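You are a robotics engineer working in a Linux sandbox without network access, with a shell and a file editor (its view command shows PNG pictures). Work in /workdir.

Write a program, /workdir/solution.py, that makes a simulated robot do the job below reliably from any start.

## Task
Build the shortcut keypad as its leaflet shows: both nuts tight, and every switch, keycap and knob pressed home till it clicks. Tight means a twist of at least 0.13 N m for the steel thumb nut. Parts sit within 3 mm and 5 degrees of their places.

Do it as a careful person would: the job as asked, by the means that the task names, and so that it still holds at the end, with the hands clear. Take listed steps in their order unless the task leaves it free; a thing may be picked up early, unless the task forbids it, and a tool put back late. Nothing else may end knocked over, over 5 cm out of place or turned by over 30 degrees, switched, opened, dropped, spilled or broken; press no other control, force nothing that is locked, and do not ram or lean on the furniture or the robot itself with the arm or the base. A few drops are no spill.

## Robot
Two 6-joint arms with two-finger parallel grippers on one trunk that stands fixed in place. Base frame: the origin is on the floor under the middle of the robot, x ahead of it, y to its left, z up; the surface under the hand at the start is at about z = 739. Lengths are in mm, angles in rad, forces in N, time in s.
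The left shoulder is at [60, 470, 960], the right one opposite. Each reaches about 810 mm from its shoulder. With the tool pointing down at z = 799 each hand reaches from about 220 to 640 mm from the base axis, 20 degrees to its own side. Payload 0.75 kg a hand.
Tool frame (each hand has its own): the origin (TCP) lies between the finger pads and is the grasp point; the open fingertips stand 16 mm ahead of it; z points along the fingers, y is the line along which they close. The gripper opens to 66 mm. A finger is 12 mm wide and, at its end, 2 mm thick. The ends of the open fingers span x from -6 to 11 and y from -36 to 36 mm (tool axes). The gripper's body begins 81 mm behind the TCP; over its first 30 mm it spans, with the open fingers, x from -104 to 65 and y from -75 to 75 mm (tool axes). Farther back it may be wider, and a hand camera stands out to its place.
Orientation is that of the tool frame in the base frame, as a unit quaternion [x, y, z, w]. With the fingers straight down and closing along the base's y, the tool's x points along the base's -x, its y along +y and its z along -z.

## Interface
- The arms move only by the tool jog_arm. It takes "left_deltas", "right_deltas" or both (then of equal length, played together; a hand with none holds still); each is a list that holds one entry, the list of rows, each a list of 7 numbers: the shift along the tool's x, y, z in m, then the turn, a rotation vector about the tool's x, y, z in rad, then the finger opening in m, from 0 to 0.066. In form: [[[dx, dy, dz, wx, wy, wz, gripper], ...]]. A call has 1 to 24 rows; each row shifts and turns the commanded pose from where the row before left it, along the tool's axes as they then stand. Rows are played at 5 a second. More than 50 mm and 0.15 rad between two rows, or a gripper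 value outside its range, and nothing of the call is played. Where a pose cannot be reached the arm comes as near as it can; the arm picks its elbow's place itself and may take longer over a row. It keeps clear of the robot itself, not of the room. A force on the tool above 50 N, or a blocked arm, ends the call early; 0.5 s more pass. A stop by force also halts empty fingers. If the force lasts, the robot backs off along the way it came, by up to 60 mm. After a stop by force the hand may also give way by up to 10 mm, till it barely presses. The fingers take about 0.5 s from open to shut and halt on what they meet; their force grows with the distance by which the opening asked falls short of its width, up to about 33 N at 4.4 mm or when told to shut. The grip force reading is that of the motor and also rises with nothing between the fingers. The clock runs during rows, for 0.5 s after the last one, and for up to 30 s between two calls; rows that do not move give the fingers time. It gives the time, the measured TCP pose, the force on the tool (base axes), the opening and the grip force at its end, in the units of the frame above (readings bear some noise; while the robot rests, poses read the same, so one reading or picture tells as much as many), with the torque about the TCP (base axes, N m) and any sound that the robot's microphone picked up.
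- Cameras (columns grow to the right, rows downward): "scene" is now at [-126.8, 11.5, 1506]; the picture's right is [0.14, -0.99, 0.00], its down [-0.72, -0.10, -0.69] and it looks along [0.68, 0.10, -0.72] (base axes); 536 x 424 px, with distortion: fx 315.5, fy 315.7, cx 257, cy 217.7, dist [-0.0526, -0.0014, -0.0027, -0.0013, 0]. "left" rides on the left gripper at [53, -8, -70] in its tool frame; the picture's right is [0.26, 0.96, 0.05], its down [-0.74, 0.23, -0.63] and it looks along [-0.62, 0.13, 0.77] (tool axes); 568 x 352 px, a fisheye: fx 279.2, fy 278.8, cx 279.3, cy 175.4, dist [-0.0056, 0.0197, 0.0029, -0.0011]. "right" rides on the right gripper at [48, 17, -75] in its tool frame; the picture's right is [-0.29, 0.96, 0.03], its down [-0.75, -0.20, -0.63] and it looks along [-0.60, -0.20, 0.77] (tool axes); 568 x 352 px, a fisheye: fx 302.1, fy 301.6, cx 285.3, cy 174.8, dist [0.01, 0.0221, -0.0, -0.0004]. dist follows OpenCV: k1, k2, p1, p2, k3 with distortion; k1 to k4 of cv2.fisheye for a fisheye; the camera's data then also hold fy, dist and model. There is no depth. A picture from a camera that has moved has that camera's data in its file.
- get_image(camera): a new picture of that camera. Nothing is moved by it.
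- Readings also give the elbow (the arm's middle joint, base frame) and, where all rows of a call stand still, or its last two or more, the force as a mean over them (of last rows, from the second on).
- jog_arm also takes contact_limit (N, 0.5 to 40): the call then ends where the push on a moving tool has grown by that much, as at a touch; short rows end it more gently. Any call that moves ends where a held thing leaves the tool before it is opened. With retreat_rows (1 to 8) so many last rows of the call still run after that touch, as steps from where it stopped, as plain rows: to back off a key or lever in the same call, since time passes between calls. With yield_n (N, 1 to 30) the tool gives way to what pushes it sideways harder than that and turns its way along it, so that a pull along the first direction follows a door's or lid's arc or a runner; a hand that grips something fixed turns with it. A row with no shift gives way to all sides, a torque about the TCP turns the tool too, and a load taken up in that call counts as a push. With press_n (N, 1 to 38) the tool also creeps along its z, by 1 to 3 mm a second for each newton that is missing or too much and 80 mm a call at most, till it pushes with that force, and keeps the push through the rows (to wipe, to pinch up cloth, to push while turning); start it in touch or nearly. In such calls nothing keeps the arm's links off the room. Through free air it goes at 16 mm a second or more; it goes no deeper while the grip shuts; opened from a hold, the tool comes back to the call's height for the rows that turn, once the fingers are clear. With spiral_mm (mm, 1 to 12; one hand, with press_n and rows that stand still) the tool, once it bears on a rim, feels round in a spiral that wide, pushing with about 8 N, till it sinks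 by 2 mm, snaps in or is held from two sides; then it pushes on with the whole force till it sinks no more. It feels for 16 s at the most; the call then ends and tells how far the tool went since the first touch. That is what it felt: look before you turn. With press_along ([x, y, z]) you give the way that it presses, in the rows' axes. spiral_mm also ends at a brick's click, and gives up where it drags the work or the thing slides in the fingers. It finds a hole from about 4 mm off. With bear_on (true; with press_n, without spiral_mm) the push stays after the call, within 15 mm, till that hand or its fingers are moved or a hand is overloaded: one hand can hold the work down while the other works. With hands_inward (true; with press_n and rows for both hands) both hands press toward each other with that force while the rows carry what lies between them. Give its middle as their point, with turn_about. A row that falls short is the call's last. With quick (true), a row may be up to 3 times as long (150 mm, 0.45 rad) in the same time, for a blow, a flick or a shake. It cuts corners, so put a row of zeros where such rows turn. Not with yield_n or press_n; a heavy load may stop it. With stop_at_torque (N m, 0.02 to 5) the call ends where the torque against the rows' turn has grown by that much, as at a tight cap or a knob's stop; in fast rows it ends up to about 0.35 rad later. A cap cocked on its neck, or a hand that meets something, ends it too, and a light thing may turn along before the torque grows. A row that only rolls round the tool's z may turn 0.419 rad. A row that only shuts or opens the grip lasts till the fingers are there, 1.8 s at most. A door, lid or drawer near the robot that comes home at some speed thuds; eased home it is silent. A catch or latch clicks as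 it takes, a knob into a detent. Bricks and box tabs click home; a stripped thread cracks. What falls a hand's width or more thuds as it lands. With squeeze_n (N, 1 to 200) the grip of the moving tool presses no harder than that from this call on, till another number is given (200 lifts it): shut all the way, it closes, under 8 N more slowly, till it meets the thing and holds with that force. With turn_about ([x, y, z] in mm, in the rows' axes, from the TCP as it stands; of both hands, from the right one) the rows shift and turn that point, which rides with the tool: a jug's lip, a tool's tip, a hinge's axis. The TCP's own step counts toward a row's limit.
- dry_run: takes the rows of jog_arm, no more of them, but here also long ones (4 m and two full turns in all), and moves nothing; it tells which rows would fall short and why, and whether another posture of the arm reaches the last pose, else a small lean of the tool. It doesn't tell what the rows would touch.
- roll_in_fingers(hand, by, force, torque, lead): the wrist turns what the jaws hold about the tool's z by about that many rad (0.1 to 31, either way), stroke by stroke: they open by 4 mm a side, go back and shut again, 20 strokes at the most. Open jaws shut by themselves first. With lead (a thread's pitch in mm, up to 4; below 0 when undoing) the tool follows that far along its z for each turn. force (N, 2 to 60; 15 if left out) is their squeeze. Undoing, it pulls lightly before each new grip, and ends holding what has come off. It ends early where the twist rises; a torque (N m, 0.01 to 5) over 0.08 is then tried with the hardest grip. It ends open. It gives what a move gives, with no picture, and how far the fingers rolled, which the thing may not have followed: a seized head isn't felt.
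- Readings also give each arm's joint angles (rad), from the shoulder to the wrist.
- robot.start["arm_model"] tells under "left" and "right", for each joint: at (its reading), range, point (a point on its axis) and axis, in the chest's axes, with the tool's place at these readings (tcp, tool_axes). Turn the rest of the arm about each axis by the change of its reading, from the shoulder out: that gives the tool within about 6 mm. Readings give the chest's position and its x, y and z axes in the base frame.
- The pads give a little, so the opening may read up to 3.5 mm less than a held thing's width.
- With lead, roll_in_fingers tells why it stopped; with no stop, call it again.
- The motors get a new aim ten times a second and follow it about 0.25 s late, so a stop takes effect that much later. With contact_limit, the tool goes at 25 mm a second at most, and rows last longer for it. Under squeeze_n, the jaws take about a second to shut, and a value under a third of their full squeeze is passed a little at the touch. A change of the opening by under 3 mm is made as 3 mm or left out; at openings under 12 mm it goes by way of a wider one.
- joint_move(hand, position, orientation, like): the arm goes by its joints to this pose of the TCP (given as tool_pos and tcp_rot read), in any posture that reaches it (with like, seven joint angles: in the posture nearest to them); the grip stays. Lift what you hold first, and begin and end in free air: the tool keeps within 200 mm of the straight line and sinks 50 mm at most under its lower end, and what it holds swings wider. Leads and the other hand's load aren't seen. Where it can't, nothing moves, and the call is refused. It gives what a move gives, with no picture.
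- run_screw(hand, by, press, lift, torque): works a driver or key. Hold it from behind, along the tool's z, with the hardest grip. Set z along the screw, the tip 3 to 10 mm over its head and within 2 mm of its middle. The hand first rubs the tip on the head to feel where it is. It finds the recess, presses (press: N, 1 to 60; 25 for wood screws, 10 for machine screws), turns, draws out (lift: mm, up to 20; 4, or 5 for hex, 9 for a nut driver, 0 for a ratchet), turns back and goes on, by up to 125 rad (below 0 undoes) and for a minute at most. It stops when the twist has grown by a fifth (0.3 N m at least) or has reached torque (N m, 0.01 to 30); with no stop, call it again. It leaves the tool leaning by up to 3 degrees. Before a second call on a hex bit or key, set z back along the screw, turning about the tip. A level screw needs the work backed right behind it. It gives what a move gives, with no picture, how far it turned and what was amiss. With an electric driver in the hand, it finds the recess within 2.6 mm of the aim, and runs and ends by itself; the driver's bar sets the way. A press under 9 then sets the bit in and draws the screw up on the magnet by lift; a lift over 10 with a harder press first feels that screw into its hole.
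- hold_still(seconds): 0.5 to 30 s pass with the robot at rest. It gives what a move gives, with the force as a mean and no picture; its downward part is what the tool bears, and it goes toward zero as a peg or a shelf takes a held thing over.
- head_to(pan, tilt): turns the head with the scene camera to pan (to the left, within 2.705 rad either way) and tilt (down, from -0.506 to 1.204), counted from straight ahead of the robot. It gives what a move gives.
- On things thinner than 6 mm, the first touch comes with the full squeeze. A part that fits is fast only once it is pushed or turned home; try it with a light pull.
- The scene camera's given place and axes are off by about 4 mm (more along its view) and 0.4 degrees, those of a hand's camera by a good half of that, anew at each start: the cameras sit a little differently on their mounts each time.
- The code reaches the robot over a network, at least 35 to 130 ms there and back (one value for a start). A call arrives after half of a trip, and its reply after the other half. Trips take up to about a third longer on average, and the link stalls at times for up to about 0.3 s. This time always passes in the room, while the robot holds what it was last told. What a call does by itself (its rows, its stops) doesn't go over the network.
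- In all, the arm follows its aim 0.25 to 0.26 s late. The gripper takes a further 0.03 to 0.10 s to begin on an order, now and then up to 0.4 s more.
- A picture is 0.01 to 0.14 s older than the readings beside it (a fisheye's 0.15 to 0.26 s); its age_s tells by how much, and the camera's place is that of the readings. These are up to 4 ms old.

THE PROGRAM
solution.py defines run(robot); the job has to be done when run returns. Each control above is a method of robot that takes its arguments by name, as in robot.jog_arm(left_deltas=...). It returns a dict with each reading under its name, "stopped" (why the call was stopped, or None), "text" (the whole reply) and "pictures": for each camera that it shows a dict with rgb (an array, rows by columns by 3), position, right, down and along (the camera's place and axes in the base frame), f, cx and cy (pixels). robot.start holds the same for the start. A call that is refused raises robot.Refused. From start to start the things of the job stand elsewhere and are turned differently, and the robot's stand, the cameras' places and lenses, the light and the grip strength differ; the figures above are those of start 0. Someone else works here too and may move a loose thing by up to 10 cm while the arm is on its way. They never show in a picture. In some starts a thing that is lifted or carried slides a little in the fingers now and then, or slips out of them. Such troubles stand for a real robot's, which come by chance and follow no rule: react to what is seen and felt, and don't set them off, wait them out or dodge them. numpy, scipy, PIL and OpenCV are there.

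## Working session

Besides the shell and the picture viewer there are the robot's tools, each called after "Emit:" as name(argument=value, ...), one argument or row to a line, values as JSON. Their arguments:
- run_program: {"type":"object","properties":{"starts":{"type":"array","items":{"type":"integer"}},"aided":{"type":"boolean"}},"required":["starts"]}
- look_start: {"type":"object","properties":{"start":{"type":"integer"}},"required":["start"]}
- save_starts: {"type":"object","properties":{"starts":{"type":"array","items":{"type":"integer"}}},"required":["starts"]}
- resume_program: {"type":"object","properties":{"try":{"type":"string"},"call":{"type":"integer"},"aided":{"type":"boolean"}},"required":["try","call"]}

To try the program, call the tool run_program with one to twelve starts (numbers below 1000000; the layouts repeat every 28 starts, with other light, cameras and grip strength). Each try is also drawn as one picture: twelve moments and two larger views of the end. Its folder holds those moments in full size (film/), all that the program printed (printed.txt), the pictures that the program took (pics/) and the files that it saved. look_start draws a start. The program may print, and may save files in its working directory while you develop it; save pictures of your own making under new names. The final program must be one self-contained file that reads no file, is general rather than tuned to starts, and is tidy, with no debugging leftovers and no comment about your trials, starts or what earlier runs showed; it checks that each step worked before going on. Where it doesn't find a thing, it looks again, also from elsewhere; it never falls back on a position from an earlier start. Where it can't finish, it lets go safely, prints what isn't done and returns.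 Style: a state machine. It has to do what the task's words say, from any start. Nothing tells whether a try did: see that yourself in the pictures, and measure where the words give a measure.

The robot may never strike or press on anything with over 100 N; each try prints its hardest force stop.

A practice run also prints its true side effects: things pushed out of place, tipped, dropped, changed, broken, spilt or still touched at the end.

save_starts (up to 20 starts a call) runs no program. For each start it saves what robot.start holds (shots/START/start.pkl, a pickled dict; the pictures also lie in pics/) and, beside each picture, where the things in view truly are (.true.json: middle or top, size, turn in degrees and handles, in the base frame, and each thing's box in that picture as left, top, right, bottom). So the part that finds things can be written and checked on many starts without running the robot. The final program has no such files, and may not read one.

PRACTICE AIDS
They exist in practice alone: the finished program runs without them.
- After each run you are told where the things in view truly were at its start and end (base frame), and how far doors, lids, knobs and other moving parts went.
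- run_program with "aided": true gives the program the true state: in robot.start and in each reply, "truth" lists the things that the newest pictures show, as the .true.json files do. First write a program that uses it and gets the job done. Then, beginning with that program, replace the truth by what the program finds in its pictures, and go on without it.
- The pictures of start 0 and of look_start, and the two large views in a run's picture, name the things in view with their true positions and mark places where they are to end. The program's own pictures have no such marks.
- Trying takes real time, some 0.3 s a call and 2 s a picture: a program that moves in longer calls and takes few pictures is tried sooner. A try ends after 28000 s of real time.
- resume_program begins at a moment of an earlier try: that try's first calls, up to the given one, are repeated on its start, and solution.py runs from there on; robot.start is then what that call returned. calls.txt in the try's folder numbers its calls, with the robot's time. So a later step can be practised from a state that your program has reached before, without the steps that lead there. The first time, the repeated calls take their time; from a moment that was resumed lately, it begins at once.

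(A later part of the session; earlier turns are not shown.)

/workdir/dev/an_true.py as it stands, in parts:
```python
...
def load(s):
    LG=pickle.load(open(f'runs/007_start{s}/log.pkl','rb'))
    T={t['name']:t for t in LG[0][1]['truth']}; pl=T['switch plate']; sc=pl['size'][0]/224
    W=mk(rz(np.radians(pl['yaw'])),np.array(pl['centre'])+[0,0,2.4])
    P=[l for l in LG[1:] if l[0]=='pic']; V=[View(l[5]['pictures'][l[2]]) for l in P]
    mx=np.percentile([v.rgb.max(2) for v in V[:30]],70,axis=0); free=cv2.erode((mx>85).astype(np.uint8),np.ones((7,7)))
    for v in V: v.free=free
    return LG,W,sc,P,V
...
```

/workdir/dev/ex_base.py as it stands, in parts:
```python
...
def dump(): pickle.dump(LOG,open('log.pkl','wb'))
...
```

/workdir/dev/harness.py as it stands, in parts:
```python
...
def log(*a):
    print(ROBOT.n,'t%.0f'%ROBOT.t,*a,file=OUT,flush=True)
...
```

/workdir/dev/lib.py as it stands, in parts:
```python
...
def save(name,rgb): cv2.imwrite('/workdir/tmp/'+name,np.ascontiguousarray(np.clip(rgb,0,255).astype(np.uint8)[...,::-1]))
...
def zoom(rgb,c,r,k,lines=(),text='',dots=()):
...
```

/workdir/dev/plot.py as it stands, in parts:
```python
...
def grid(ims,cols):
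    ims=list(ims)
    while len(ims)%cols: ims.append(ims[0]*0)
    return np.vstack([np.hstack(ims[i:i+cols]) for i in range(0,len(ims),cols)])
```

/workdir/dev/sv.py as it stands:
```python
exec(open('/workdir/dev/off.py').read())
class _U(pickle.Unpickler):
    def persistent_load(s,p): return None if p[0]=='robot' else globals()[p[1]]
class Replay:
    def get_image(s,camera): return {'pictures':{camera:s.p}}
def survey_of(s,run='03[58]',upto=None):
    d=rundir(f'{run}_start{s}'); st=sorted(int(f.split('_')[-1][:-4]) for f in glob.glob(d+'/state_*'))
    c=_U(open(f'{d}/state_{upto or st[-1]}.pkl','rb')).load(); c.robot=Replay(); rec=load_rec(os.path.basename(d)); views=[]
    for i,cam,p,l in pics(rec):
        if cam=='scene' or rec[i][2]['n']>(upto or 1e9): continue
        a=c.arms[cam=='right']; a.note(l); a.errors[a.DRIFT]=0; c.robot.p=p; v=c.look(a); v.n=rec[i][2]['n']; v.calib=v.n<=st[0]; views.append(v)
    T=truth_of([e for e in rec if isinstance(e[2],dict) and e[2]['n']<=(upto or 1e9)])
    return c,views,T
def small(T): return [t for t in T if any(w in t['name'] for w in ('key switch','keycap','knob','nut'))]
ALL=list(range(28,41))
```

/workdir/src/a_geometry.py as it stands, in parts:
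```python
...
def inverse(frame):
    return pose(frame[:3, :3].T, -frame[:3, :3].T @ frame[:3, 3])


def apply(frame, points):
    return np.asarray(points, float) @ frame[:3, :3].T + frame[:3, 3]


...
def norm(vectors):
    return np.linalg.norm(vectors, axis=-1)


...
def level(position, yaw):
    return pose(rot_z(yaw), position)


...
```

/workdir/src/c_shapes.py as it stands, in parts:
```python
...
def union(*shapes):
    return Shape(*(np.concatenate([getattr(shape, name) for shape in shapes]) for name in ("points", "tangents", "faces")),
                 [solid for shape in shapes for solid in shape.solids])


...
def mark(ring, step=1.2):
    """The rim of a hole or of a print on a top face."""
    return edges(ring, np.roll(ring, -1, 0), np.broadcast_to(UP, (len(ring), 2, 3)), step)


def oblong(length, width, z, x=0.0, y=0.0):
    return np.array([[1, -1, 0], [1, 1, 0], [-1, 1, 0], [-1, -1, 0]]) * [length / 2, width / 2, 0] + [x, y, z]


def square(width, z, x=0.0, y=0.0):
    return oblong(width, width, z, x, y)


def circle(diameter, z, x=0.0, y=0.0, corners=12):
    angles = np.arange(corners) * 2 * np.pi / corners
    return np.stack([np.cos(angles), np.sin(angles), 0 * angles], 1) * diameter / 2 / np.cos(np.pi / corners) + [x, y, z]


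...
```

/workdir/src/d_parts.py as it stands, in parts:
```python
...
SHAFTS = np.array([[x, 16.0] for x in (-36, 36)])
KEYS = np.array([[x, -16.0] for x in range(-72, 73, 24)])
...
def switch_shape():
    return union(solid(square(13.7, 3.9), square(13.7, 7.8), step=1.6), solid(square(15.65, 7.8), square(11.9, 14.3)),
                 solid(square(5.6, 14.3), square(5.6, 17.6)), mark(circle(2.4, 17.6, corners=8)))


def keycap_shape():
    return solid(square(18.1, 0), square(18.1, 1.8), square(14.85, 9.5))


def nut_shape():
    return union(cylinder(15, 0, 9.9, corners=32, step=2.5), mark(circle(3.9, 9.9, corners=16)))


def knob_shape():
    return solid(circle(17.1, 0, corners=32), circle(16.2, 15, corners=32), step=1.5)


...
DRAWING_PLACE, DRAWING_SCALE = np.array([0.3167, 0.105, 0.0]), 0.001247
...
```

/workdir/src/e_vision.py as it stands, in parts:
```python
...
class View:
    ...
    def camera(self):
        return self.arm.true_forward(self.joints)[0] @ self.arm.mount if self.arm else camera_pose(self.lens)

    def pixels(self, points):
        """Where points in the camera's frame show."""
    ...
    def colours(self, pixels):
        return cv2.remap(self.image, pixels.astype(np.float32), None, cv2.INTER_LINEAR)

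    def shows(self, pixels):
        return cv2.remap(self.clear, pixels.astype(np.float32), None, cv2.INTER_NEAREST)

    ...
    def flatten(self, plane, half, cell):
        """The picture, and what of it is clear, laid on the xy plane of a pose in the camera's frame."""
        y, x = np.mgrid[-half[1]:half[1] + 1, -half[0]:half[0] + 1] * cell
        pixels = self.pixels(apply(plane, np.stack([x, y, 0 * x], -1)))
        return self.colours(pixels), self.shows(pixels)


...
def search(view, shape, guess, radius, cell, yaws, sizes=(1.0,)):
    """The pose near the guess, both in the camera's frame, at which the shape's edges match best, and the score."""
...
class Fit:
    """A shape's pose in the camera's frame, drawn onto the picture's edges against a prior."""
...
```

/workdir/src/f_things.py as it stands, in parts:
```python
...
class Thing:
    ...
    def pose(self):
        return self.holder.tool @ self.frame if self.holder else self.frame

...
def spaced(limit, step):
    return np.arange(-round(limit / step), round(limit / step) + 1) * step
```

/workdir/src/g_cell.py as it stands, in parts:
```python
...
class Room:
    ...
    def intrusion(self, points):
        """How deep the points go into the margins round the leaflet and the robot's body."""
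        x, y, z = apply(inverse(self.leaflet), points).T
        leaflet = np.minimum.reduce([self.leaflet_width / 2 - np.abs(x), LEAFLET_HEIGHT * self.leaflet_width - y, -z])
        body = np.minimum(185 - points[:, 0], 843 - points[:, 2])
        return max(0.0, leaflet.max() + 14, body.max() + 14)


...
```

View /workdir/tmp/m.png

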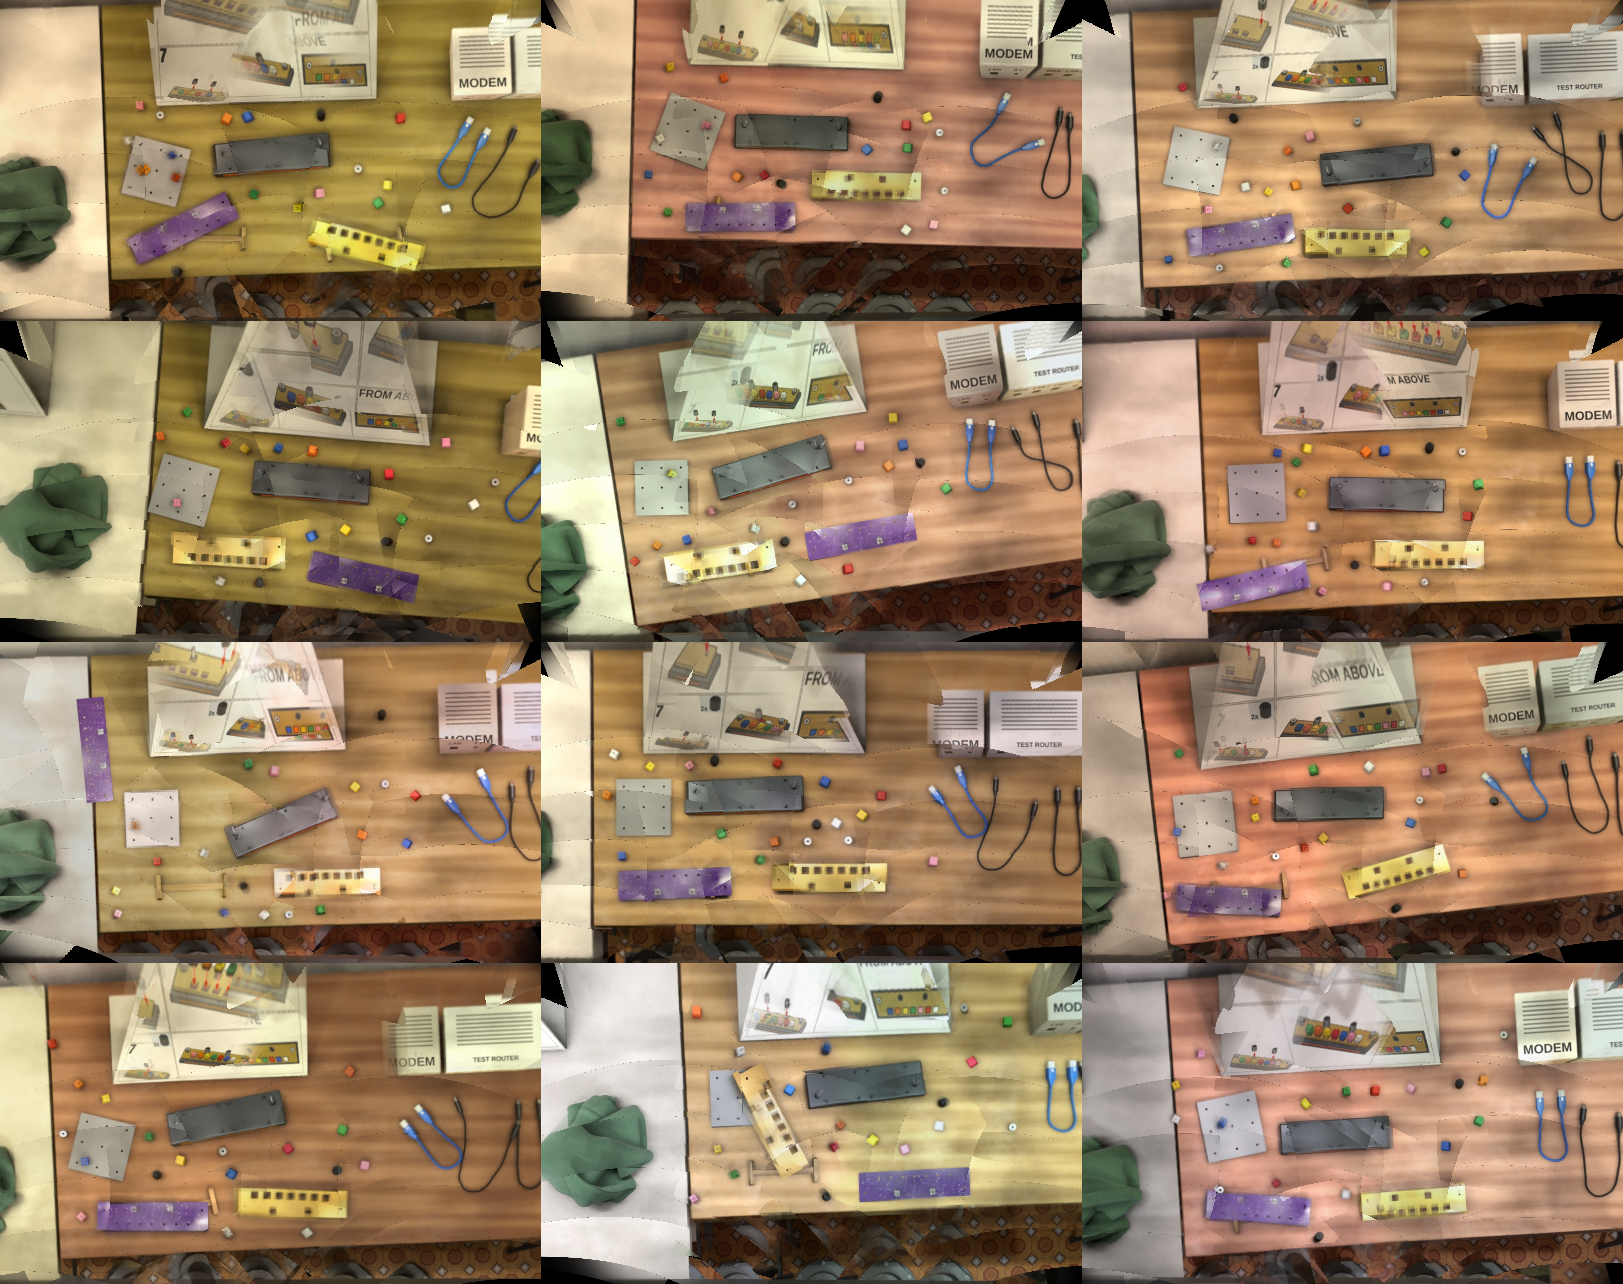

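```bash
cd /workdir && cat > tmp/blob.py <<'E'
exec(open('dev/sv.py').read())
CELL, MIDDLE, HALF = 2.5, np.array([490.0, 0.0]), np.array([130, 220])
def cells():
    y, x = np.mgrid[-HALF[1]:HALF[1] + 1, -HALF[0]:HALF[0] + 1] * CELL
    return np.dstack([x,y])+MIDDLE
def standing_out(image, clear):
    middle, soft = (cv2.GaussianBlur(image, (0, 0), s / CELL) for s in (3.0, 2.0))
    ring = np.round(circle(36 / CELL, 0)[:, :2]).astype(int)
    contrasts = np.stack([norm(middle - np.roll(soft, step, (0, 1))) for step in ring])
    return np.partition(contrasts, 1, 0)[1], cv2.erode(clear, np.ones((13,13)))
def blobs(views,bench):
    total=weight=1e-6; G=cells()
    for v in views:
        cam=v.camera; im,ok=v.flatten(inverse(cam)@pose(position=[*MIDDLE,bench+9]),HALF,CELL)
        r,ok=standing_out(16*np.sqrt(im),ok)
        h=cam[2,3]-bench; w=ok*(200*h/(h*h+((G-cam[:2,3])**2).sum(-1)))**5
        total=total+r*w; weight=weight+w
    R=(total/(weight+0.05)).astype(np.float32)
    pk=(R==cv2.dilate(R,np.ones((11,11))))&(R>7)
    return R,G[pk],R[pk]
if __name__=='__main__':
  ims=[]
  for s in ALL:
    c,views,T=survey_of(s); N={t['name']:t for t in T}; t0=time.time()
    R,P,S=blobs([v for v in views if not v.calib],c.room.bench); off=c.keypad.pose[:2,3]-N['keypad base']['centre'][:2]
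    res=[]
    for t in small(T):
        d=norm(P-off-t['centre'][:2]); res.append((round(float(S[d.argmin()])) if d.min()<9 else 0,t['name'],round(d.min())))
    print(s,len(P),'%.1fs'%(time.time()-t0),sorted(res)[:4],max(r[2] for r in res))
    ims.append(np.dstack([R.T[::-1,::-1]*8]*3))
  save('m.png',grid(ims[1:],4))
E
python3 tmp/blob.py
```

```text
28 364 0.8s [(0, 'orange keycap', 15), (0, 'red keycap', 13), (38, 'green key switch', 3), (40, 'yellow key switch', 2)] 15
29 332 0.8s [(0, 'orange keycap', 15), (36, 'pink key switch', 2), (46, 'white key switch', 7), (47, 'black knob', 7)] 15
30 327 0.8s [(0, 'green key switch', 10), (0, 'white key switch', 13), (29, 'orange keycap', 5), (41, 'pink key switch', 7)] 13
31 330 0.8s [(0, 'orange keycap', 10), (0, 'pink keycap', 14), (0, 'yellow keycap', 13), (27, 'pink key switch', 2)] 14
32 293 0.8s [(0, 'yellow key switch', 10), (30, 'pink key switch', 4), (36, 'orange key switch', 5), (38, 'steel thumb nut', 1)] 10
33 333 0.8s [(0, 'green keycap', 9), (0, 'orange keycap', 9), (0, 'pink key switch', 11), (0, 'steel thumb nut', 12)] 15
34 332 0.8s [(0, 'green keycap', 10), (0, 'orange keycap', 12), (0, 'pink key switch', 10), (0, 'red keycap', 10)] 17
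35 283 0.8s [(0, 'orange keycap', 10), (0, 'red keycap', 11), (41, 'steel thumb nut', 7), (42, 'yellow key switch', 3)] 11
36 300 0.8s [(0, 'orange keycap', 13), (32, 'pink key switch', 4), (43, 'steel thumb nut', 1), (44, 'yellow keycap', 2)] 13
37 334 0.8s [(0, 'pink key switch', 13), (0, 'yellow keycap', 10), (29, 'orange keycap', 6), (33, 'pink keycap', 1)] 13
38 330 0.8s [(27, 'orange keycap', 3), (43, 'red keycap', 3), (44, 'yellow keycap', 2), (46, 'orange key switch', 7)] 7
39 323 0.8s [(0, 'orange keycap', 11), (0, 'pink key switch', 10), (0, 'steel thumb nut', 10), (33, 'yellow key switch', 5)] 11
40 328 0.8s [(0, 'pink key switch', 9), (0, 'white key switch', 15), (0, 'yellow key switch', 17), (24, 'steel thumb nut', 1)] 17
```

View /workdir/tmp/m.png

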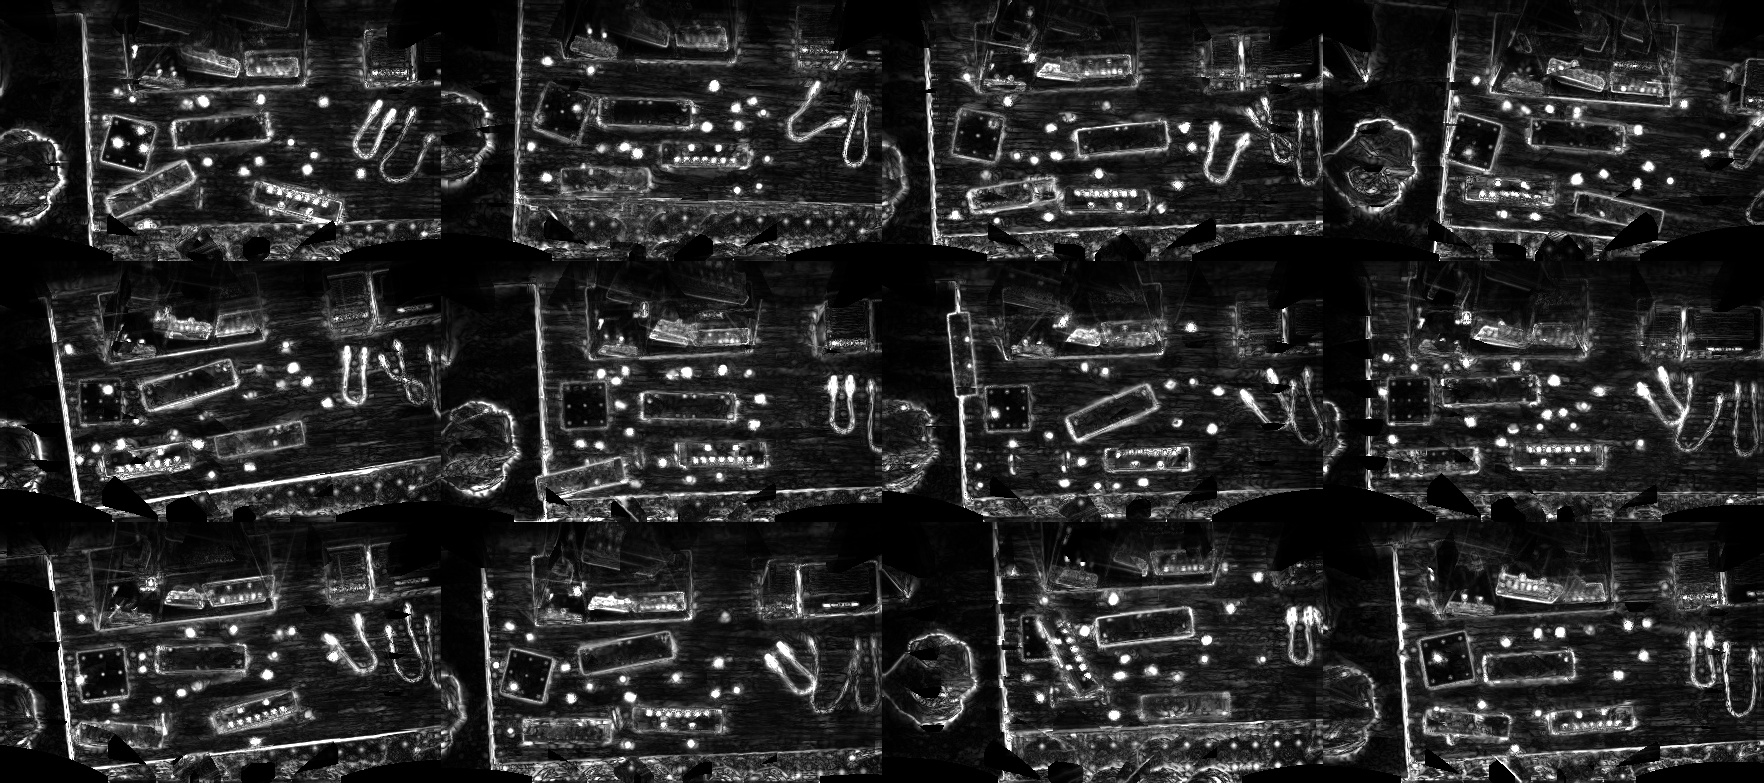

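```bash
cd /workdir && python3 - <<'E'
s=open('tmp/blob.py').read()
a=s.index('def standing_out'); b=s.index('def blobs')
s=s[:a]+'''def standing_out(image, clear):
    tints = np.log(image + 20)
    tints -= 0.7 * tints.mean(-1, keepdims=True)
    middle, soft = (cv2.GaussianBlur(tints, (0, 0), s / CELL) for s in (3.0, 2.0))
    least = np.inf
    for step in np.round(circle(36 / CELL, 0, corners=16)[:8, :2]).astype(int):
        near, far = (np.roll(soft, way * step, (0, 1)) - middle for way in (1, -1))
        span = far - near
        share = np.clip(-(near * span).sum(-1) / ((span * span).sum(-1) + 1e-6), 0, 1)
        least = np.minimum(least, norm(near + share[..., None] * span))
    return 100*least, cv2.erode(clear, np.ones((13,13)))
'''+s[b:]
s=s.replace('16*np.sqrt(im)','im').replace('(11,11)','(7,7)').replace('R>7','R>5').replace('*8]*3','*10]*3').replace('R=(total/(weight+0.05)).astype(np.float32)','R=cv2.GaussianBlur((total/(weight+0.05)).astype(np.float32),(0,0),1)')
open('tmp/blob.py','w').write(s)
E
python3 tmp/blob.py
```

```text
28 113 1.4s [(0, 'orange keycap', 10), (17, 'pink key switch', 1), (17, 'white keycap', 7), (18, 'pink keycap', 8)] 10
29 95 1.3s [(0, 'orange keycap', 10), (0, 'white key switch', 12), (20, 'yellow keycap', 2), (25, 'pink key switch', 2)] 12
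30 94 1.3s [(0, 'white key switch', 80), (16, 'pink keycap', 4), (22, 'steel thumb nut', 3), (23, 'steel thumb nut', 2)] 80
31 85 1.3s [(0, 'white key switch', 63), (18, 'pink keycap', 3), (21, 'pink key switch', 2), (23, 'steel thumb nut', 1)] 63
32 71 1.3s [(22, 'pink key switch', 2), (24, 'orange keycap', 3), (27, 'steel thumb nut', 2), (29, 'yellow key switch', 2)] 5
33 93 1.3s [(12, 'pink key switch', 3), (12, 'steel thumb nut', 4), (19, 'steel thumb nut', 1), (20, 'pink keycap', 1)] 7
34 75 1.3s [(0, 'orange keycap', 9), (8, 'white key switch', 7), (23, 'pink key switch', 0), (26, 'pink keycap', 1)] 9
35 78 1.3s [(0, 'yellow keycap', 12), (12, 'yellow key switch', 0), (19, 'pink key switch', 5), (23, 'steel thumb nut', 4)] 12
36 88 1.3s [(17, 'orange keycap', 7), (20, 'pink key switch', 2), (24, 'yellow keycap', 4), (25, 'steel thumb nut', 3)] 7
37 89 1.3s [(11, 'pink key switch', 6), (20, 'yellow keycap', 3), (21, 'orange keycap', 2), (23, 'pink keycap', 2)] 6
38 99 1.3s [(18, 'pink key switch', 3), (20, 'orange keycap', 3), (26, 'yellow keycap', 2), (27, 'pink keycap', 2)] 4
39 96 1.3s [(12, 'orange keycap', 7), (14, 'pink key switch', 5), (19, 'steel thumb nut', 0), (20, 'white key switch', 2)] 7
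40 105 1.3s [(0, 'white key switch', 16), (12, 'orange key switch', 4), (13, 'steel thumb nut', 4), (16, 'pink keycap', 1)] 16
```

View /workdir/tmp/m.png

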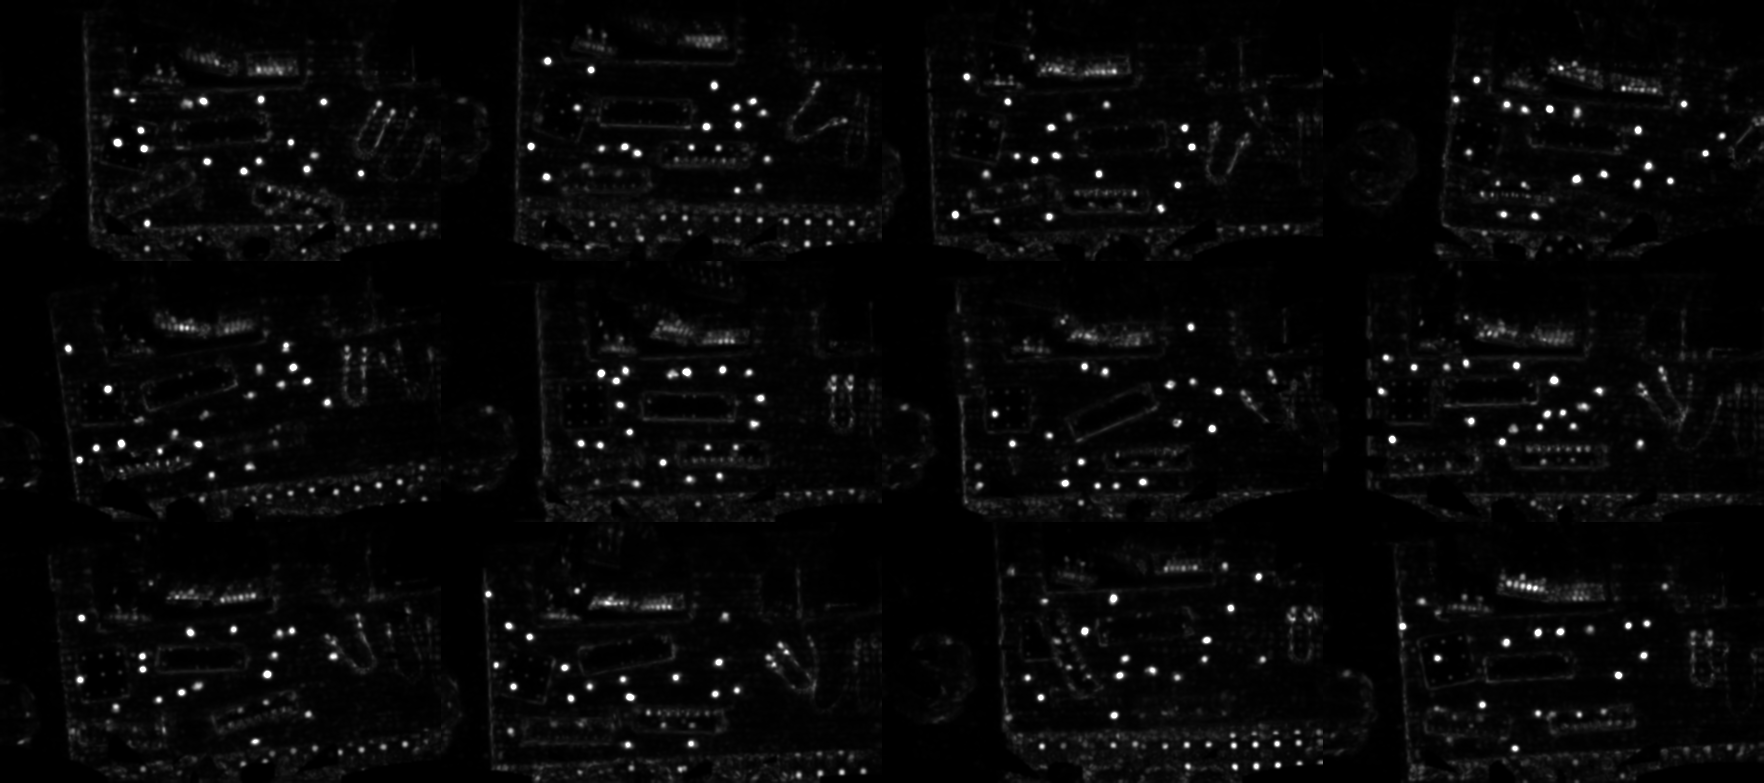

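```bash
cd /workdir && cat > tmp/blob2.py <<'E'
exec(open('dev/sv.py').read())
CELL, MIDDLE, HALF = 1.25, np.array([490.0, 0.0]), np.array([260, 440])
def cells():
    y, x = np.mgrid[-HALF[1]:HALF[1] + 1, -HALF[0]:HALF[0] + 1] * CELL
    return np.dstack([x,y])+MIDDLE
def standing_out(image, clear):
    dx, dy = cv2.Sobel(image, -1, 1, 0) / 8, cv2.Sobel(image, -1, 0, 1) / 8
    xx, yy, xy = (np.einsum("ijk,ijk->ij", a, b) for a, b in ((dx, dx), (dy, dy), (dx, dy)))
    T=cv2.GaussianBlur(np.dstack([xx+yy,xx-yy,2*xy])/(xx+yy+F**2)[...,None],(0,0),6/CELL)
    return 100*(T[...,0]-norm(T[...,1:])), cv2.erode(clear, np.ones((21,21)))
F=8
def blobs(views,bench):
    total=weight=1e-6; G=cells()
    for v in views:
        cam=v.camera; im,ok=v.flatten(inverse(cam)@pose(position=[*MIDDLE,bench+9]),HALF,CELL)
        r,ok=standing_out(im,ok)
        h=cam[2,3]-bench; w=ok*(200*h/(h*h+((G-cam[:2,3])**2).sum(-1)))**5
        total=total+r*w; weight=weight+w
    R=cv2.GaussianBlur((total/(weight+0.05)).astype(np.float32),(0,0),2)
    pk=(R==cv2.dilate(R,np.ones((13,13))))&(R>14)
    return R,G[pk],R[pk]
if __name__=='__main__':
  ims=[]
  for s in ALL:
    c,views,T=survey_of(s); N={t['name']:t for t in T}; t0=time.time()
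    R,P,S=blobs([v for v in views if not v.calib],c.room.bench); off=c.keypad.pose[:2,3]-N['keypad base']['centre'][:2]
    res=[]
    for t in small(T):
        d=norm(P-off-t['centre'][:2]); res.append((round(float(S[d.argmin()])) if d.min()<11 else 0,t['name'],round(d.min())))
    print(s,len(P),'%.1fs'%(time.time()-t0),sorted(res)[:3],max(r[2] for r in res))
    ims.append(cv2.resize(np.dstack([R.T[::-1,::-1]*5]*3),None,fx=.4,fy=.4))
  save('m.png',grid(ims[1:],4))
E
python3 tmp/blob2.py
```

```text
28 186 1.5s [(0, 'orange keycap', 11), (0, 'white keycap', 15), (41, 'black knob', 6)] 15
29 185 1.3s [(37, 'orange keycap', 6), (40, 'black knob', 6), (42, 'pink keycap', 2)] 6
30 178 1.3s [(37, 'black knob', 7), (38, 'black knob', 4), (41, 'pink keycap', 3)] 7
31 212 1.3s [(42, 'green keycap', 5), (44, 'blue keycap', 3), (44, 'yellow keycap', 3)] 8
32 133 1.4s [(42, 'green keycap', 6), (42, 'orange keycap', 7), (42, 'yellow keycap', 2)] 7
33 178 1.4s [(38, 'red keycap', 7), (40, 'black knob', 1), (40, 'white keycap', 3)] 8
34 187 1.4s [(40, 'black knob', 3), (40, 'black knob', 7), (42, 'red keycap', 6)] 8
35 173 1.4s [(39, 'black knob', 7), (43, 'orange keycap', 4), (43, 'red keycap', 8)] 8
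36 186 1.4s [(40, 'orange keycap', 8), (43, 'green keycap', 1), (44, 'yellow keycap', 4)] 8
37 199 1.4s [(41, 'orange keycap', 5), (41, 'red keycap', 5), (43, 'pink keycap', 4)] 8
38 186 1.4s [(36, 'orange keycap', 4), (38, 'black knob', 2), (40, 'black knob', 4)] 7
39 206 1.4s [(36, 'orange keycap', 10), (42, 'white keycap', 3), (43, 'black knob', 5)] 10
40 186 1.4s [(33, 'orange key switch', 2), (42, 'orange keycap', 7), (44, 'pink keycap', 6)] 7
```

View /workdir/tmp/m.png

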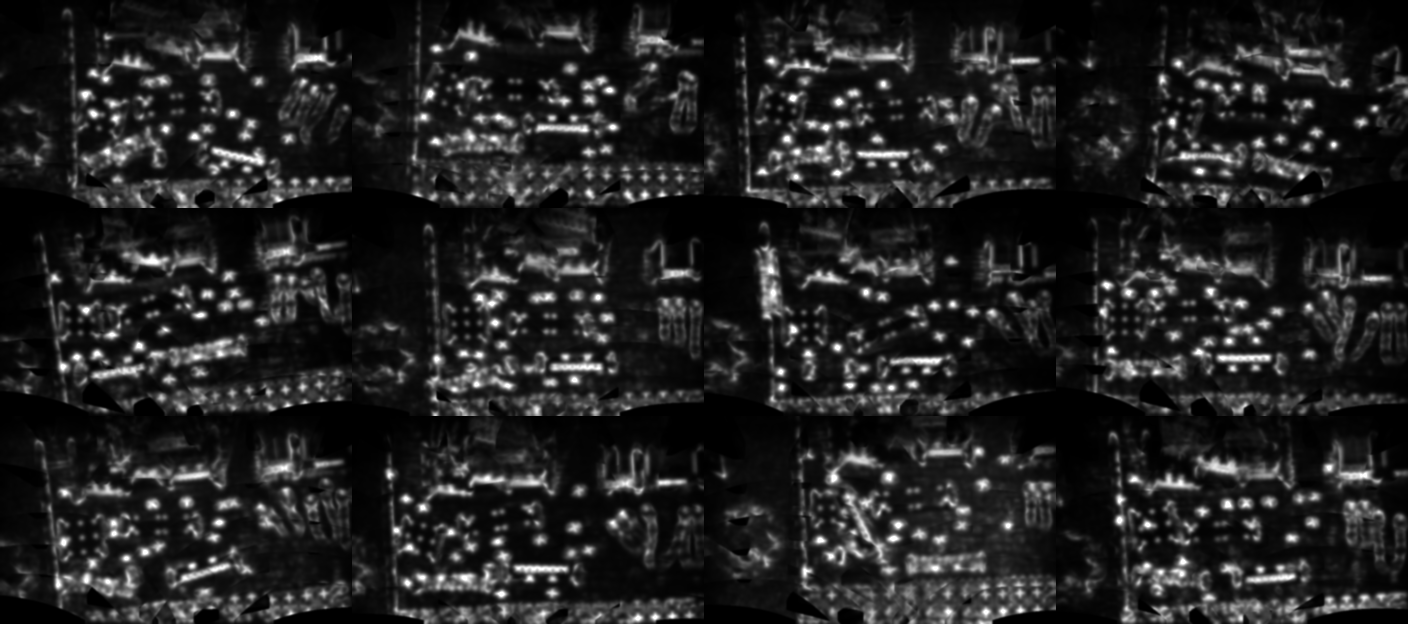

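```bash
cd /workdir && cat > tmp/recog.py <<'E'
exec(open('tmp/blob2.py').read().split("if __name__")[0])
SH={'switch':(switch_shape(),np.arange(0,np.pi/2,np.pi/16)),'keycap':(keycap_shape(),np.arange(0,np.pi/2,np.pi/16)),'nut':(nut_shape(),[0]),'knob':(knob_shape(),[0])}
def resized(frame,k): return pose(frame[:3,:3],frame[:3,3]*k)
def recognise(views,p,scale):
    ball=np.vstack([circle(30,0,corners=6),circle(30,18,corners=6)])+p
    def worth(v):
        d=v.cam[:3,3]-p
        return v.shows(v.pixels(apply(inverse(v.cam),ball))[None]).mean()**4*d[2]/(d@d)
    vs=sorted(views,key=worth)[::-1][:3]; out={}
    for k,(sh,yaws) in SH.items():
        res=[]
        for v in vs:
            g=resized(inverse(v.cam)@level(p+[0,0,1.5],0),1/scale)
            sc,st=search(v,sh,g,13,max(0.7,norm(g[:3,3])/v.lens['f']),yaws)
            f=Fit(v,sh,st,st,np.diag(np.square([3,3,3,.01,.01,.15])),(2,2))
            mid=sh.points.mean(0); col=np.median(v.colours(v.pixels(apply(f.pose,mid+0.6*(sh.points-mid)))[None])[0],0)
            res.append((sc,f.support,v.cam@resized(f.pose,scale),col,v.arm.side,v.n))
        out[k]=res
    return out
D={}
for s in ALL:
    c,views,T=survey_of(s); N={t['name']:t for t in T}; t0=time.time(); r=c.room
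    views=[v for v in views if not v.calib]
    for v in views: v.cam=v.camera
    R,P,S=blobs(views,r.bench); off=c.keypad.pose[:2,3]-N['keypad base']['centre'][:2]
    D[s]=[]
    for p,st in zip(P,S):
        p=np.r_[p,r.bench]
        if st<24 or r.intrusion(p[None]+[0,0,9])>20 or abs(p[1])>480 or p[0]>770: continue
        if any((np.abs(apply(inverse(t.pose),p)[:2])<np.array([112,26])*t.scale).all() for t in (c.keypad,c.plate,c.circuit_board)): continue
        o=recognise(views,p,c.estimate.scale)
        t=min(small(T),key=lambda t:norm(p[:2]-off-t['centre'][:2])); 
        D[s].append((p,st,o,t if norm(p[:2]-off-t['centre'][:2])<16 else None))
    print(s,len(D[s]),time.time()-t0)
pickle.dump(D,open('tmp/recog.pkl','wb'))
E
python3 tmp/recog.py; cat > tmp/b.py <<'E'
exec(open('dev/off.py').read())
D=pickle.load(open('tmp/recog.pkl','rb'))
for j,nm in ((0,'search'),(1,'support')):
  print(nm)
  for kind in ('switch','keycap','nut','knob',None):
    A=np.array([[np.mean([r[j] for r in o[k]]) for k in o] for s in D for p,st,o,t in D[s] if (t and kind and kind in t['name']) or (not t and not kind)])
    print(kind,len(A),*np.percentile(A,[0,10,50,90,100],axis=0),np.bincount(A.argmax(1),minlength=4))
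E
python3 tmp/b.py
```

```text
28 76 7.33220648765564
29 69 6.249366998672485
30 77 7.403491020202637
31 82 7.425520420074463
32 48 4.881847143173218
33 74 6.878798484802246
34 69 6.391795635223389
35 68 6.159191846847534
36 63 6.142859220504761
37 79 7.443331480026245
38 65 6.2468342781066895
39 78 7.156341791152954
40 79 7.167335271835327
search
switch 90 [0.22 0.26 0.21 0.26] [0.39 0.42 0.44 0.5 ] [0.46 0.49 0.5  0.59] [0.52 0.58 0.55 0.68] [0.55 0.63 0.61 0.75] [ 0  1  3 86]
keycap 91 [0.3  0.55 0.34 0.4 ] [0.37 0.58 0.39 0.49] [0.4  0.66 0.44 0.57] [0.44 0.7  0.49 0.66] [0.47 0.72 0.52 0.71] [ 0 83  0  8]
nut 26 [0.27 0.24 0.48 0.38] [0.36 0.37 0.67 0.53] [0.41 0.41 0.75 0.62] [0.43 0.47 0.79 0.68] [0.45 0.48 0.79 0.69] [ 0  0 26  0]
knob 15 [0.27 0.41 0.44 0.7 ] [0.32 0.48 0.57 0.83] [0.35 0.52 0.59 0.87] [0.37 0.56 0.61 0.88] [0.37 0.58 0.62 0.89] [ 0  0  0 15]
None 705 [0.04 0.07 0.05 0.06] [0.12 0.16 0.12 0.14] [0.21 0.27 0.21 0.26] [0.28 0.35 0.3  0.36] [0.41 0.65 0.61 0.87] [  6 387  32 280]
support
switch 90 [0.3  0.26 0.22 0.31] [0.56 0.37 0.46 0.38] [0.64 0.43 0.52 0.45] [0.71 0.49 0.58 0.54] [0.75 0.55 0.64 0.61] [81  0  7  2]
keycap 91 [0.26 0.53 0.25 0.33] [0.29 0.63 0.28 0.4 ] [0.34 0.79 0.32 0.49] [0.37 0.84 0.37 0.56] [0.44 0.89 0.41 0.67] [ 0 91  0  0]
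nut 26 [0.32 0.26 0.65 0.31] [0.36 0.27 0.78 0.33] [0.4  0.31 0.84 0.39] [0.44 0.36 0.86 0.45] [0.45 0.47 0.87 0.49] [ 0  0 26  0]
knob 15 [0.29 0.32 0.36 0.72] [0.3  0.35 0.39 0.76] [0.33 0.38 0.41 0.83] [0.35 0.42 0.44 0.87] [0.35 0.44 0.45 0.89] [ 0  0  0 15]
None 705 [0.04 0.07 0.05 0.06] [0.19 0.23 0.17 0.2 ] [0.29 0.36 0.28 0.32] [0.41 0.45 0.4  0.43] [0.59 0.78 0.56 0.86] [ 65 405  62 173]
```

```bash
cd /workdir && cat > tmp/b.py <<'E'
exec(open('tmp/recog.py').read().split('D={}')[0])
D=pickle.load(open('tmp/recog.pkl','rb')); ims=[]; ims2=[]
for s in D:
    todo=[]
    for p,st,o,t in D[s]:
        sc={k:np.mean([r[1] for r in o[k]])*(1.2 if k=='switch' else 1) for k in o}; b=max(sc,key=sc.get)
        if t:
            k=[k for k in o if k in t['name']][0]
            if sc[k]<0.66 or b!=k: todo.append((ims,p,k,o,'%d %s\n%.2f %s'%(s,t['name'],sc[k],b)))
        elif sc[b]>0.55: todo.append((ims2,p,b,o,'%d ?\n%.2f %s'%(s,sc[b],b)))
    if todo:
        c,views,T=survey_of(s); V={v.n:v for v in views}
        for L,p,k,o,txt in todo:
            r=o[k][0]; v=V[r[5]]; u=v.pixels(apply(inverse(v.camera),r[2][:3,3]+[0,0,8]))
            L.append(zoom(v.lens['rgb'],u,24,2.5,text=txt))
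save('m.png',grid(ims+ims2,12))
E
python3 tmp/b.py
```

```text
(no output)
```

View /workdir/tmp/m.png

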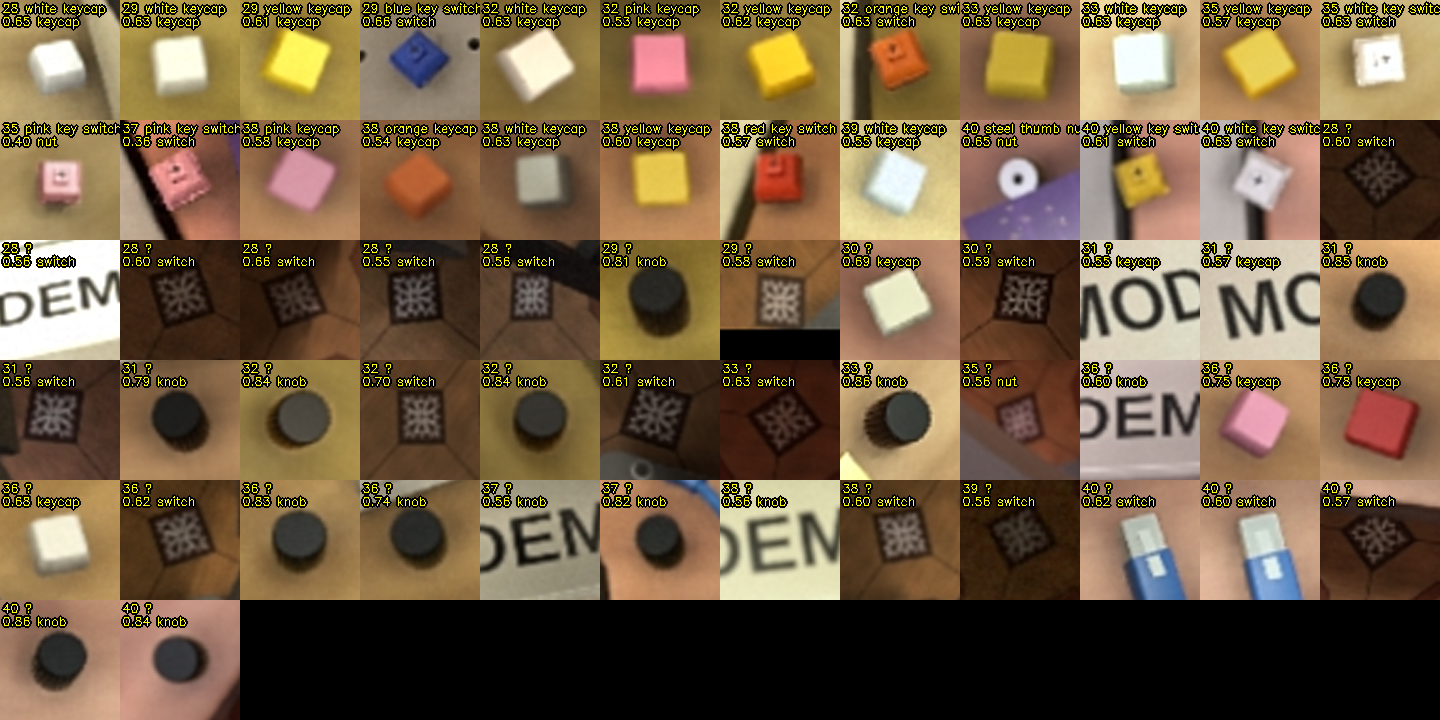

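```bash
cd /workdir && cat > tmp/c.py <<'E'
exec(open('tmp/recog.py').read().split('D={}')[0])
D=pickle.load(open('tmp/recog.pkl','rb')); ims=[]; out={}
sh=union(mark(oblong(235.6,67.6,0),5),*(mark(square(16.5,0,*at),5) for at in KEYS),*(mark(circle(17,0,*at),5) for at in SHAFTS))
for s in D:
    c,views,T=survey_of(s); r=c.room; k=DRAWING_SCALE*r.leaflet_width; P=r.leaflet@pose(position=DRAWING_PLACE*r.leaflet_width)
    vs=[v for v in views if not v.calib]
    for v in (vs[10],vs[21]):
        g=resized(inverse(v.camera)@P,1/k)
        sc,st=search(v,sh,g,80,2.0,spaced(0.06,0.03),1+spaced(0.12,0.03))
        f=Fit(v,sh,st,st,np.diag(np.square([5,5,15,.03,.03,.03])),(3,2,2))
        im,ok=v.flatten(f.pose,(130,55),1.0); im=im[::-1].copy(); cv2.putText(im,'%d %s %.2f %.2f %.2f'%(s,v.arm.side,sc,f.support,f.in_view),(2,12),0,0.4,(255,0,0)); ims.append(im)
        cols=np.array([np.median(v.flatten(f.pose@pose(position=[*at,0]),(3,3),1.3)[0],(0,1)) for at in KEYS]); paper=np.median(v.flatten(f.pose@pose(position=[0,-48,0]),(30,2),3)[0],(0,1))
        out[s,v.arm.side]=(cols,paper)
        print(s,(v.camera@resized(f.pose,k))[:3,3]-P[:3,3],end='; ')
save('m.png',grid(ims,6)); pickle.dump(out,open('tmp/leaf.pkl','wb'))
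E
python3 tmp/c.py
```

```text
28 [-7.9  -5.35  0.62]; 28 [-8.44 -6.05  1.57]; 29 [-20.51 -10.47   3.87]; 29 [-20.56 -13.36   4.4 ]; 30 [ 4.83 14.29  5.99]; 30 [ 4.98 14.69  8.45]; 31 [-1.77 -3.77  2.96]; 31 [ 5.13 -7.72 -1.56]; 32 [-4.45  8.89  6.32]; 32 [-6.74  8.43  8.28]; 33 [ 4.63 10.82  3.94]; 33 [ 3.01 11.12  6.39]; 34 [-20.6   -7.12   0.02]; 34 [-20.14 -10.13   1.15]; 35 [  0.99 -14.52   6.56]; 35 [ -0.29 -13.4    7.65]; 36 [-12.97  -8.37  -0.56]; 36 [-12.55 -10.5    1.68]; 37 [-5.11 -7.26 -1.38]; 37 [-10.78  -9.25   8.1 ]; 38 [-4.07 -0.59  1.07]; 38 [-5.42 -1.36  3.33]; 39 [  0.5  -15.53   9.33]; 39 [-1.74 -9.86 11.31]; 40 [ 4.53 -6.7  10.08]; 40 [ 5.58 -7.5   7.81]; 
```

View /workdir/tmp/m.png

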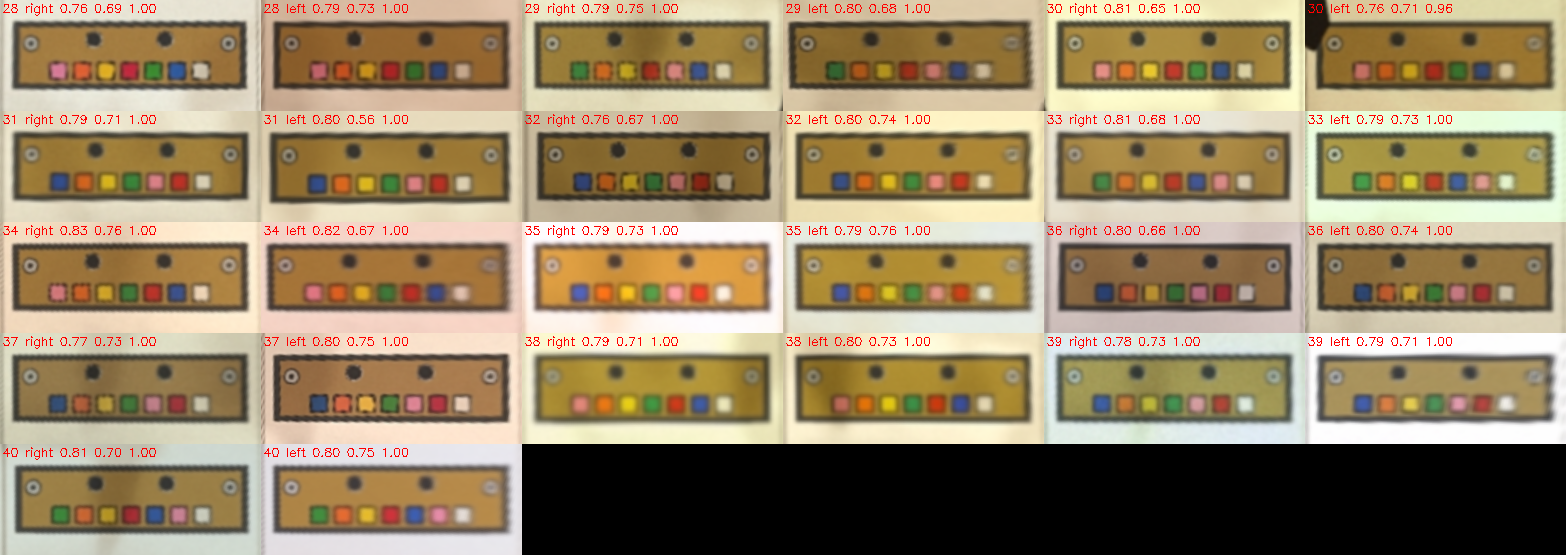

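```bash
cd /workdir && cat > tmp/d.py <<'E'
exec(open('dev/off.py').read())
D=pickle.load(open('tmp/recog.pkl','rb')); L=pickle.load(open('tmp/leaf.pkl','rb'))
PAL={'pink':(1,.58,.72),'orange':(1,.48,.22),'yellow':(1,.85,.2),'red':(1,.23,.28),'green':(.45,1,.55),'blue':(.3,.5,1),'white':(1,1,1)}
names=list(PAL); P=np.array(list(PAL.values()))
def tint(c,w): c=c/w; return c/c.max(-1,keepdims=True)
A={n:[] for n in names}; B={n:[] for n in names}; M=[]
for s in D:
    for side in ('left','right'):
        cols,paper=L[s,side]; f=tint(cols,paper); i,j=linear_sum_assignment(norm(P[:,None]-f))
        L[s,side]=(f[j],paper)
        for n,x in zip(names,f[j]): B[n].append(x)
    for p,st,o,t in D[s]:
        if t and 'key' in t['name']:
            k=[k for k in o if k in t['name']][0]; n=t['name'].split()[0]; r=o[k][0]
            f=tint(r[3],L[s,r[4]][1]); A[n].append(np.r_[f,f-L[s,r[4]][0][names.index(n)]])
            d=norm(L[s,r[4]][0]-f); own=d[names.index(n)]; d[names.index(n)]=9; M.append((round(d.min()-own,2),round(own,2),s,t['name']))
for n in names: print(n,np.mean(B[n],0),np.std(B[n],0),'|',np.mean(A[n],0),np.std(A[n],0))
print([(float(a),float(b),c,d) for a,b,c,d in sorted(M)[:8]],max(m[1] for m in M))
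for kind in ('nut','knob'):
    X=np.array([np.r_[tint(o[kind][0][3],L[s,o[kind][0][4]][1]),o[kind][0][3].max()] for s in D for p,st,o,t in D[s] if t and kind in t['name']]); print(kind,X.mean(0),X.min(0),X.max(0))
for n in names: print(n,np.percentile([o[[k for k in o if k in t['name']][0]][0][3].max() for s in D for p,st,o,t in D[s] if t and n in t['name']],[0,50,100]))
E
python3 tmp/d.py
```

```text
pink [1.   0.64 0.72] [0.   0.03 0.06] | [1.   0.72 0.84 0.   0.08 0.12] [0.   0.06 0.07 0.   0.06 0.09]
orange [1.   0.53 0.23] [0.   0.03 0.08] | [1.   0.63 0.34 0.   0.1  0.11] [0.   0.07 0.09 0.   0.08 0.12]
yellow [1.   0.87 0.23] [0.   0.04 0.07] | [1.   0.92 0.36 0.   0.05 0.13] [0.   0.05 0.11 0.   0.06 0.12]
red [1.   0.32 0.28] [0.   0.04 0.09] | [1.   0.36 0.35 0.   0.04 0.08] [0.   0.07 0.1  0.   0.07 0.11]
green [0.5  1.   0.52] [0.04 0.   0.05] | [0.53 1.   0.58 0.04 0.   0.06] [0.05 0.   0.08 0.07 0.   0.09]
blue [0.37 0.53 1.  ] [0.04 0.04 0.  ] | [0.4  0.56 1.   0.02 0.03 0.  ] [0.07 0.05 0.   0.07 0.05 0.  ]
white [1.   0.98 0.95] [0.   0.01 0.03] | [ 0.95  0.96  1.   -0.05 -0.02  0.05] [0.04 0.03 0.01 0.04 0.03 0.03]
[(-0.4099999964237213, 0.5400000214576721, 35, 'orange key switch'), (-0.28999999165534973, 0.5, 35, 'yellow key switch'), (-0.2199999988079071, 0.3499999940395355, 28, 'pink key switch'), (-0.14000000059604645, 0.20000000298023224, 37, 'red key switch'), (-0.09000000357627869, 0.25999999046325684, 35, 'pink key switch'), (-0.09000000357627869, 0.27000001072883606, 29, 'pink keycap'), (-0.07999999821186066, 0.25999999046325684, 39, 'pink keycap'), (-0.05000000074505806, 0.25, 36, 'orange keycap')] 0.54
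nut [  0.91   0.93   1.   223.56] [  0.8    0.81   0.94 148.39] [  1.     1.     1.   254.35]
knob [ 0.92  0.94  0.98 54.01] [ 0.88  0.88  0.83 34.63] [ 1.    1.    1.   84.33]
pink [174.25 222.23 253.94]
orange [179.24 230.17 254.01]
yellow [168.24 228.05 254.54]
red [147.53 203.63 251.68]
green [109.34 153.64 209.09]
blue [105.48 172.11 233.36]
white [170.87 233.08 254.66]
```

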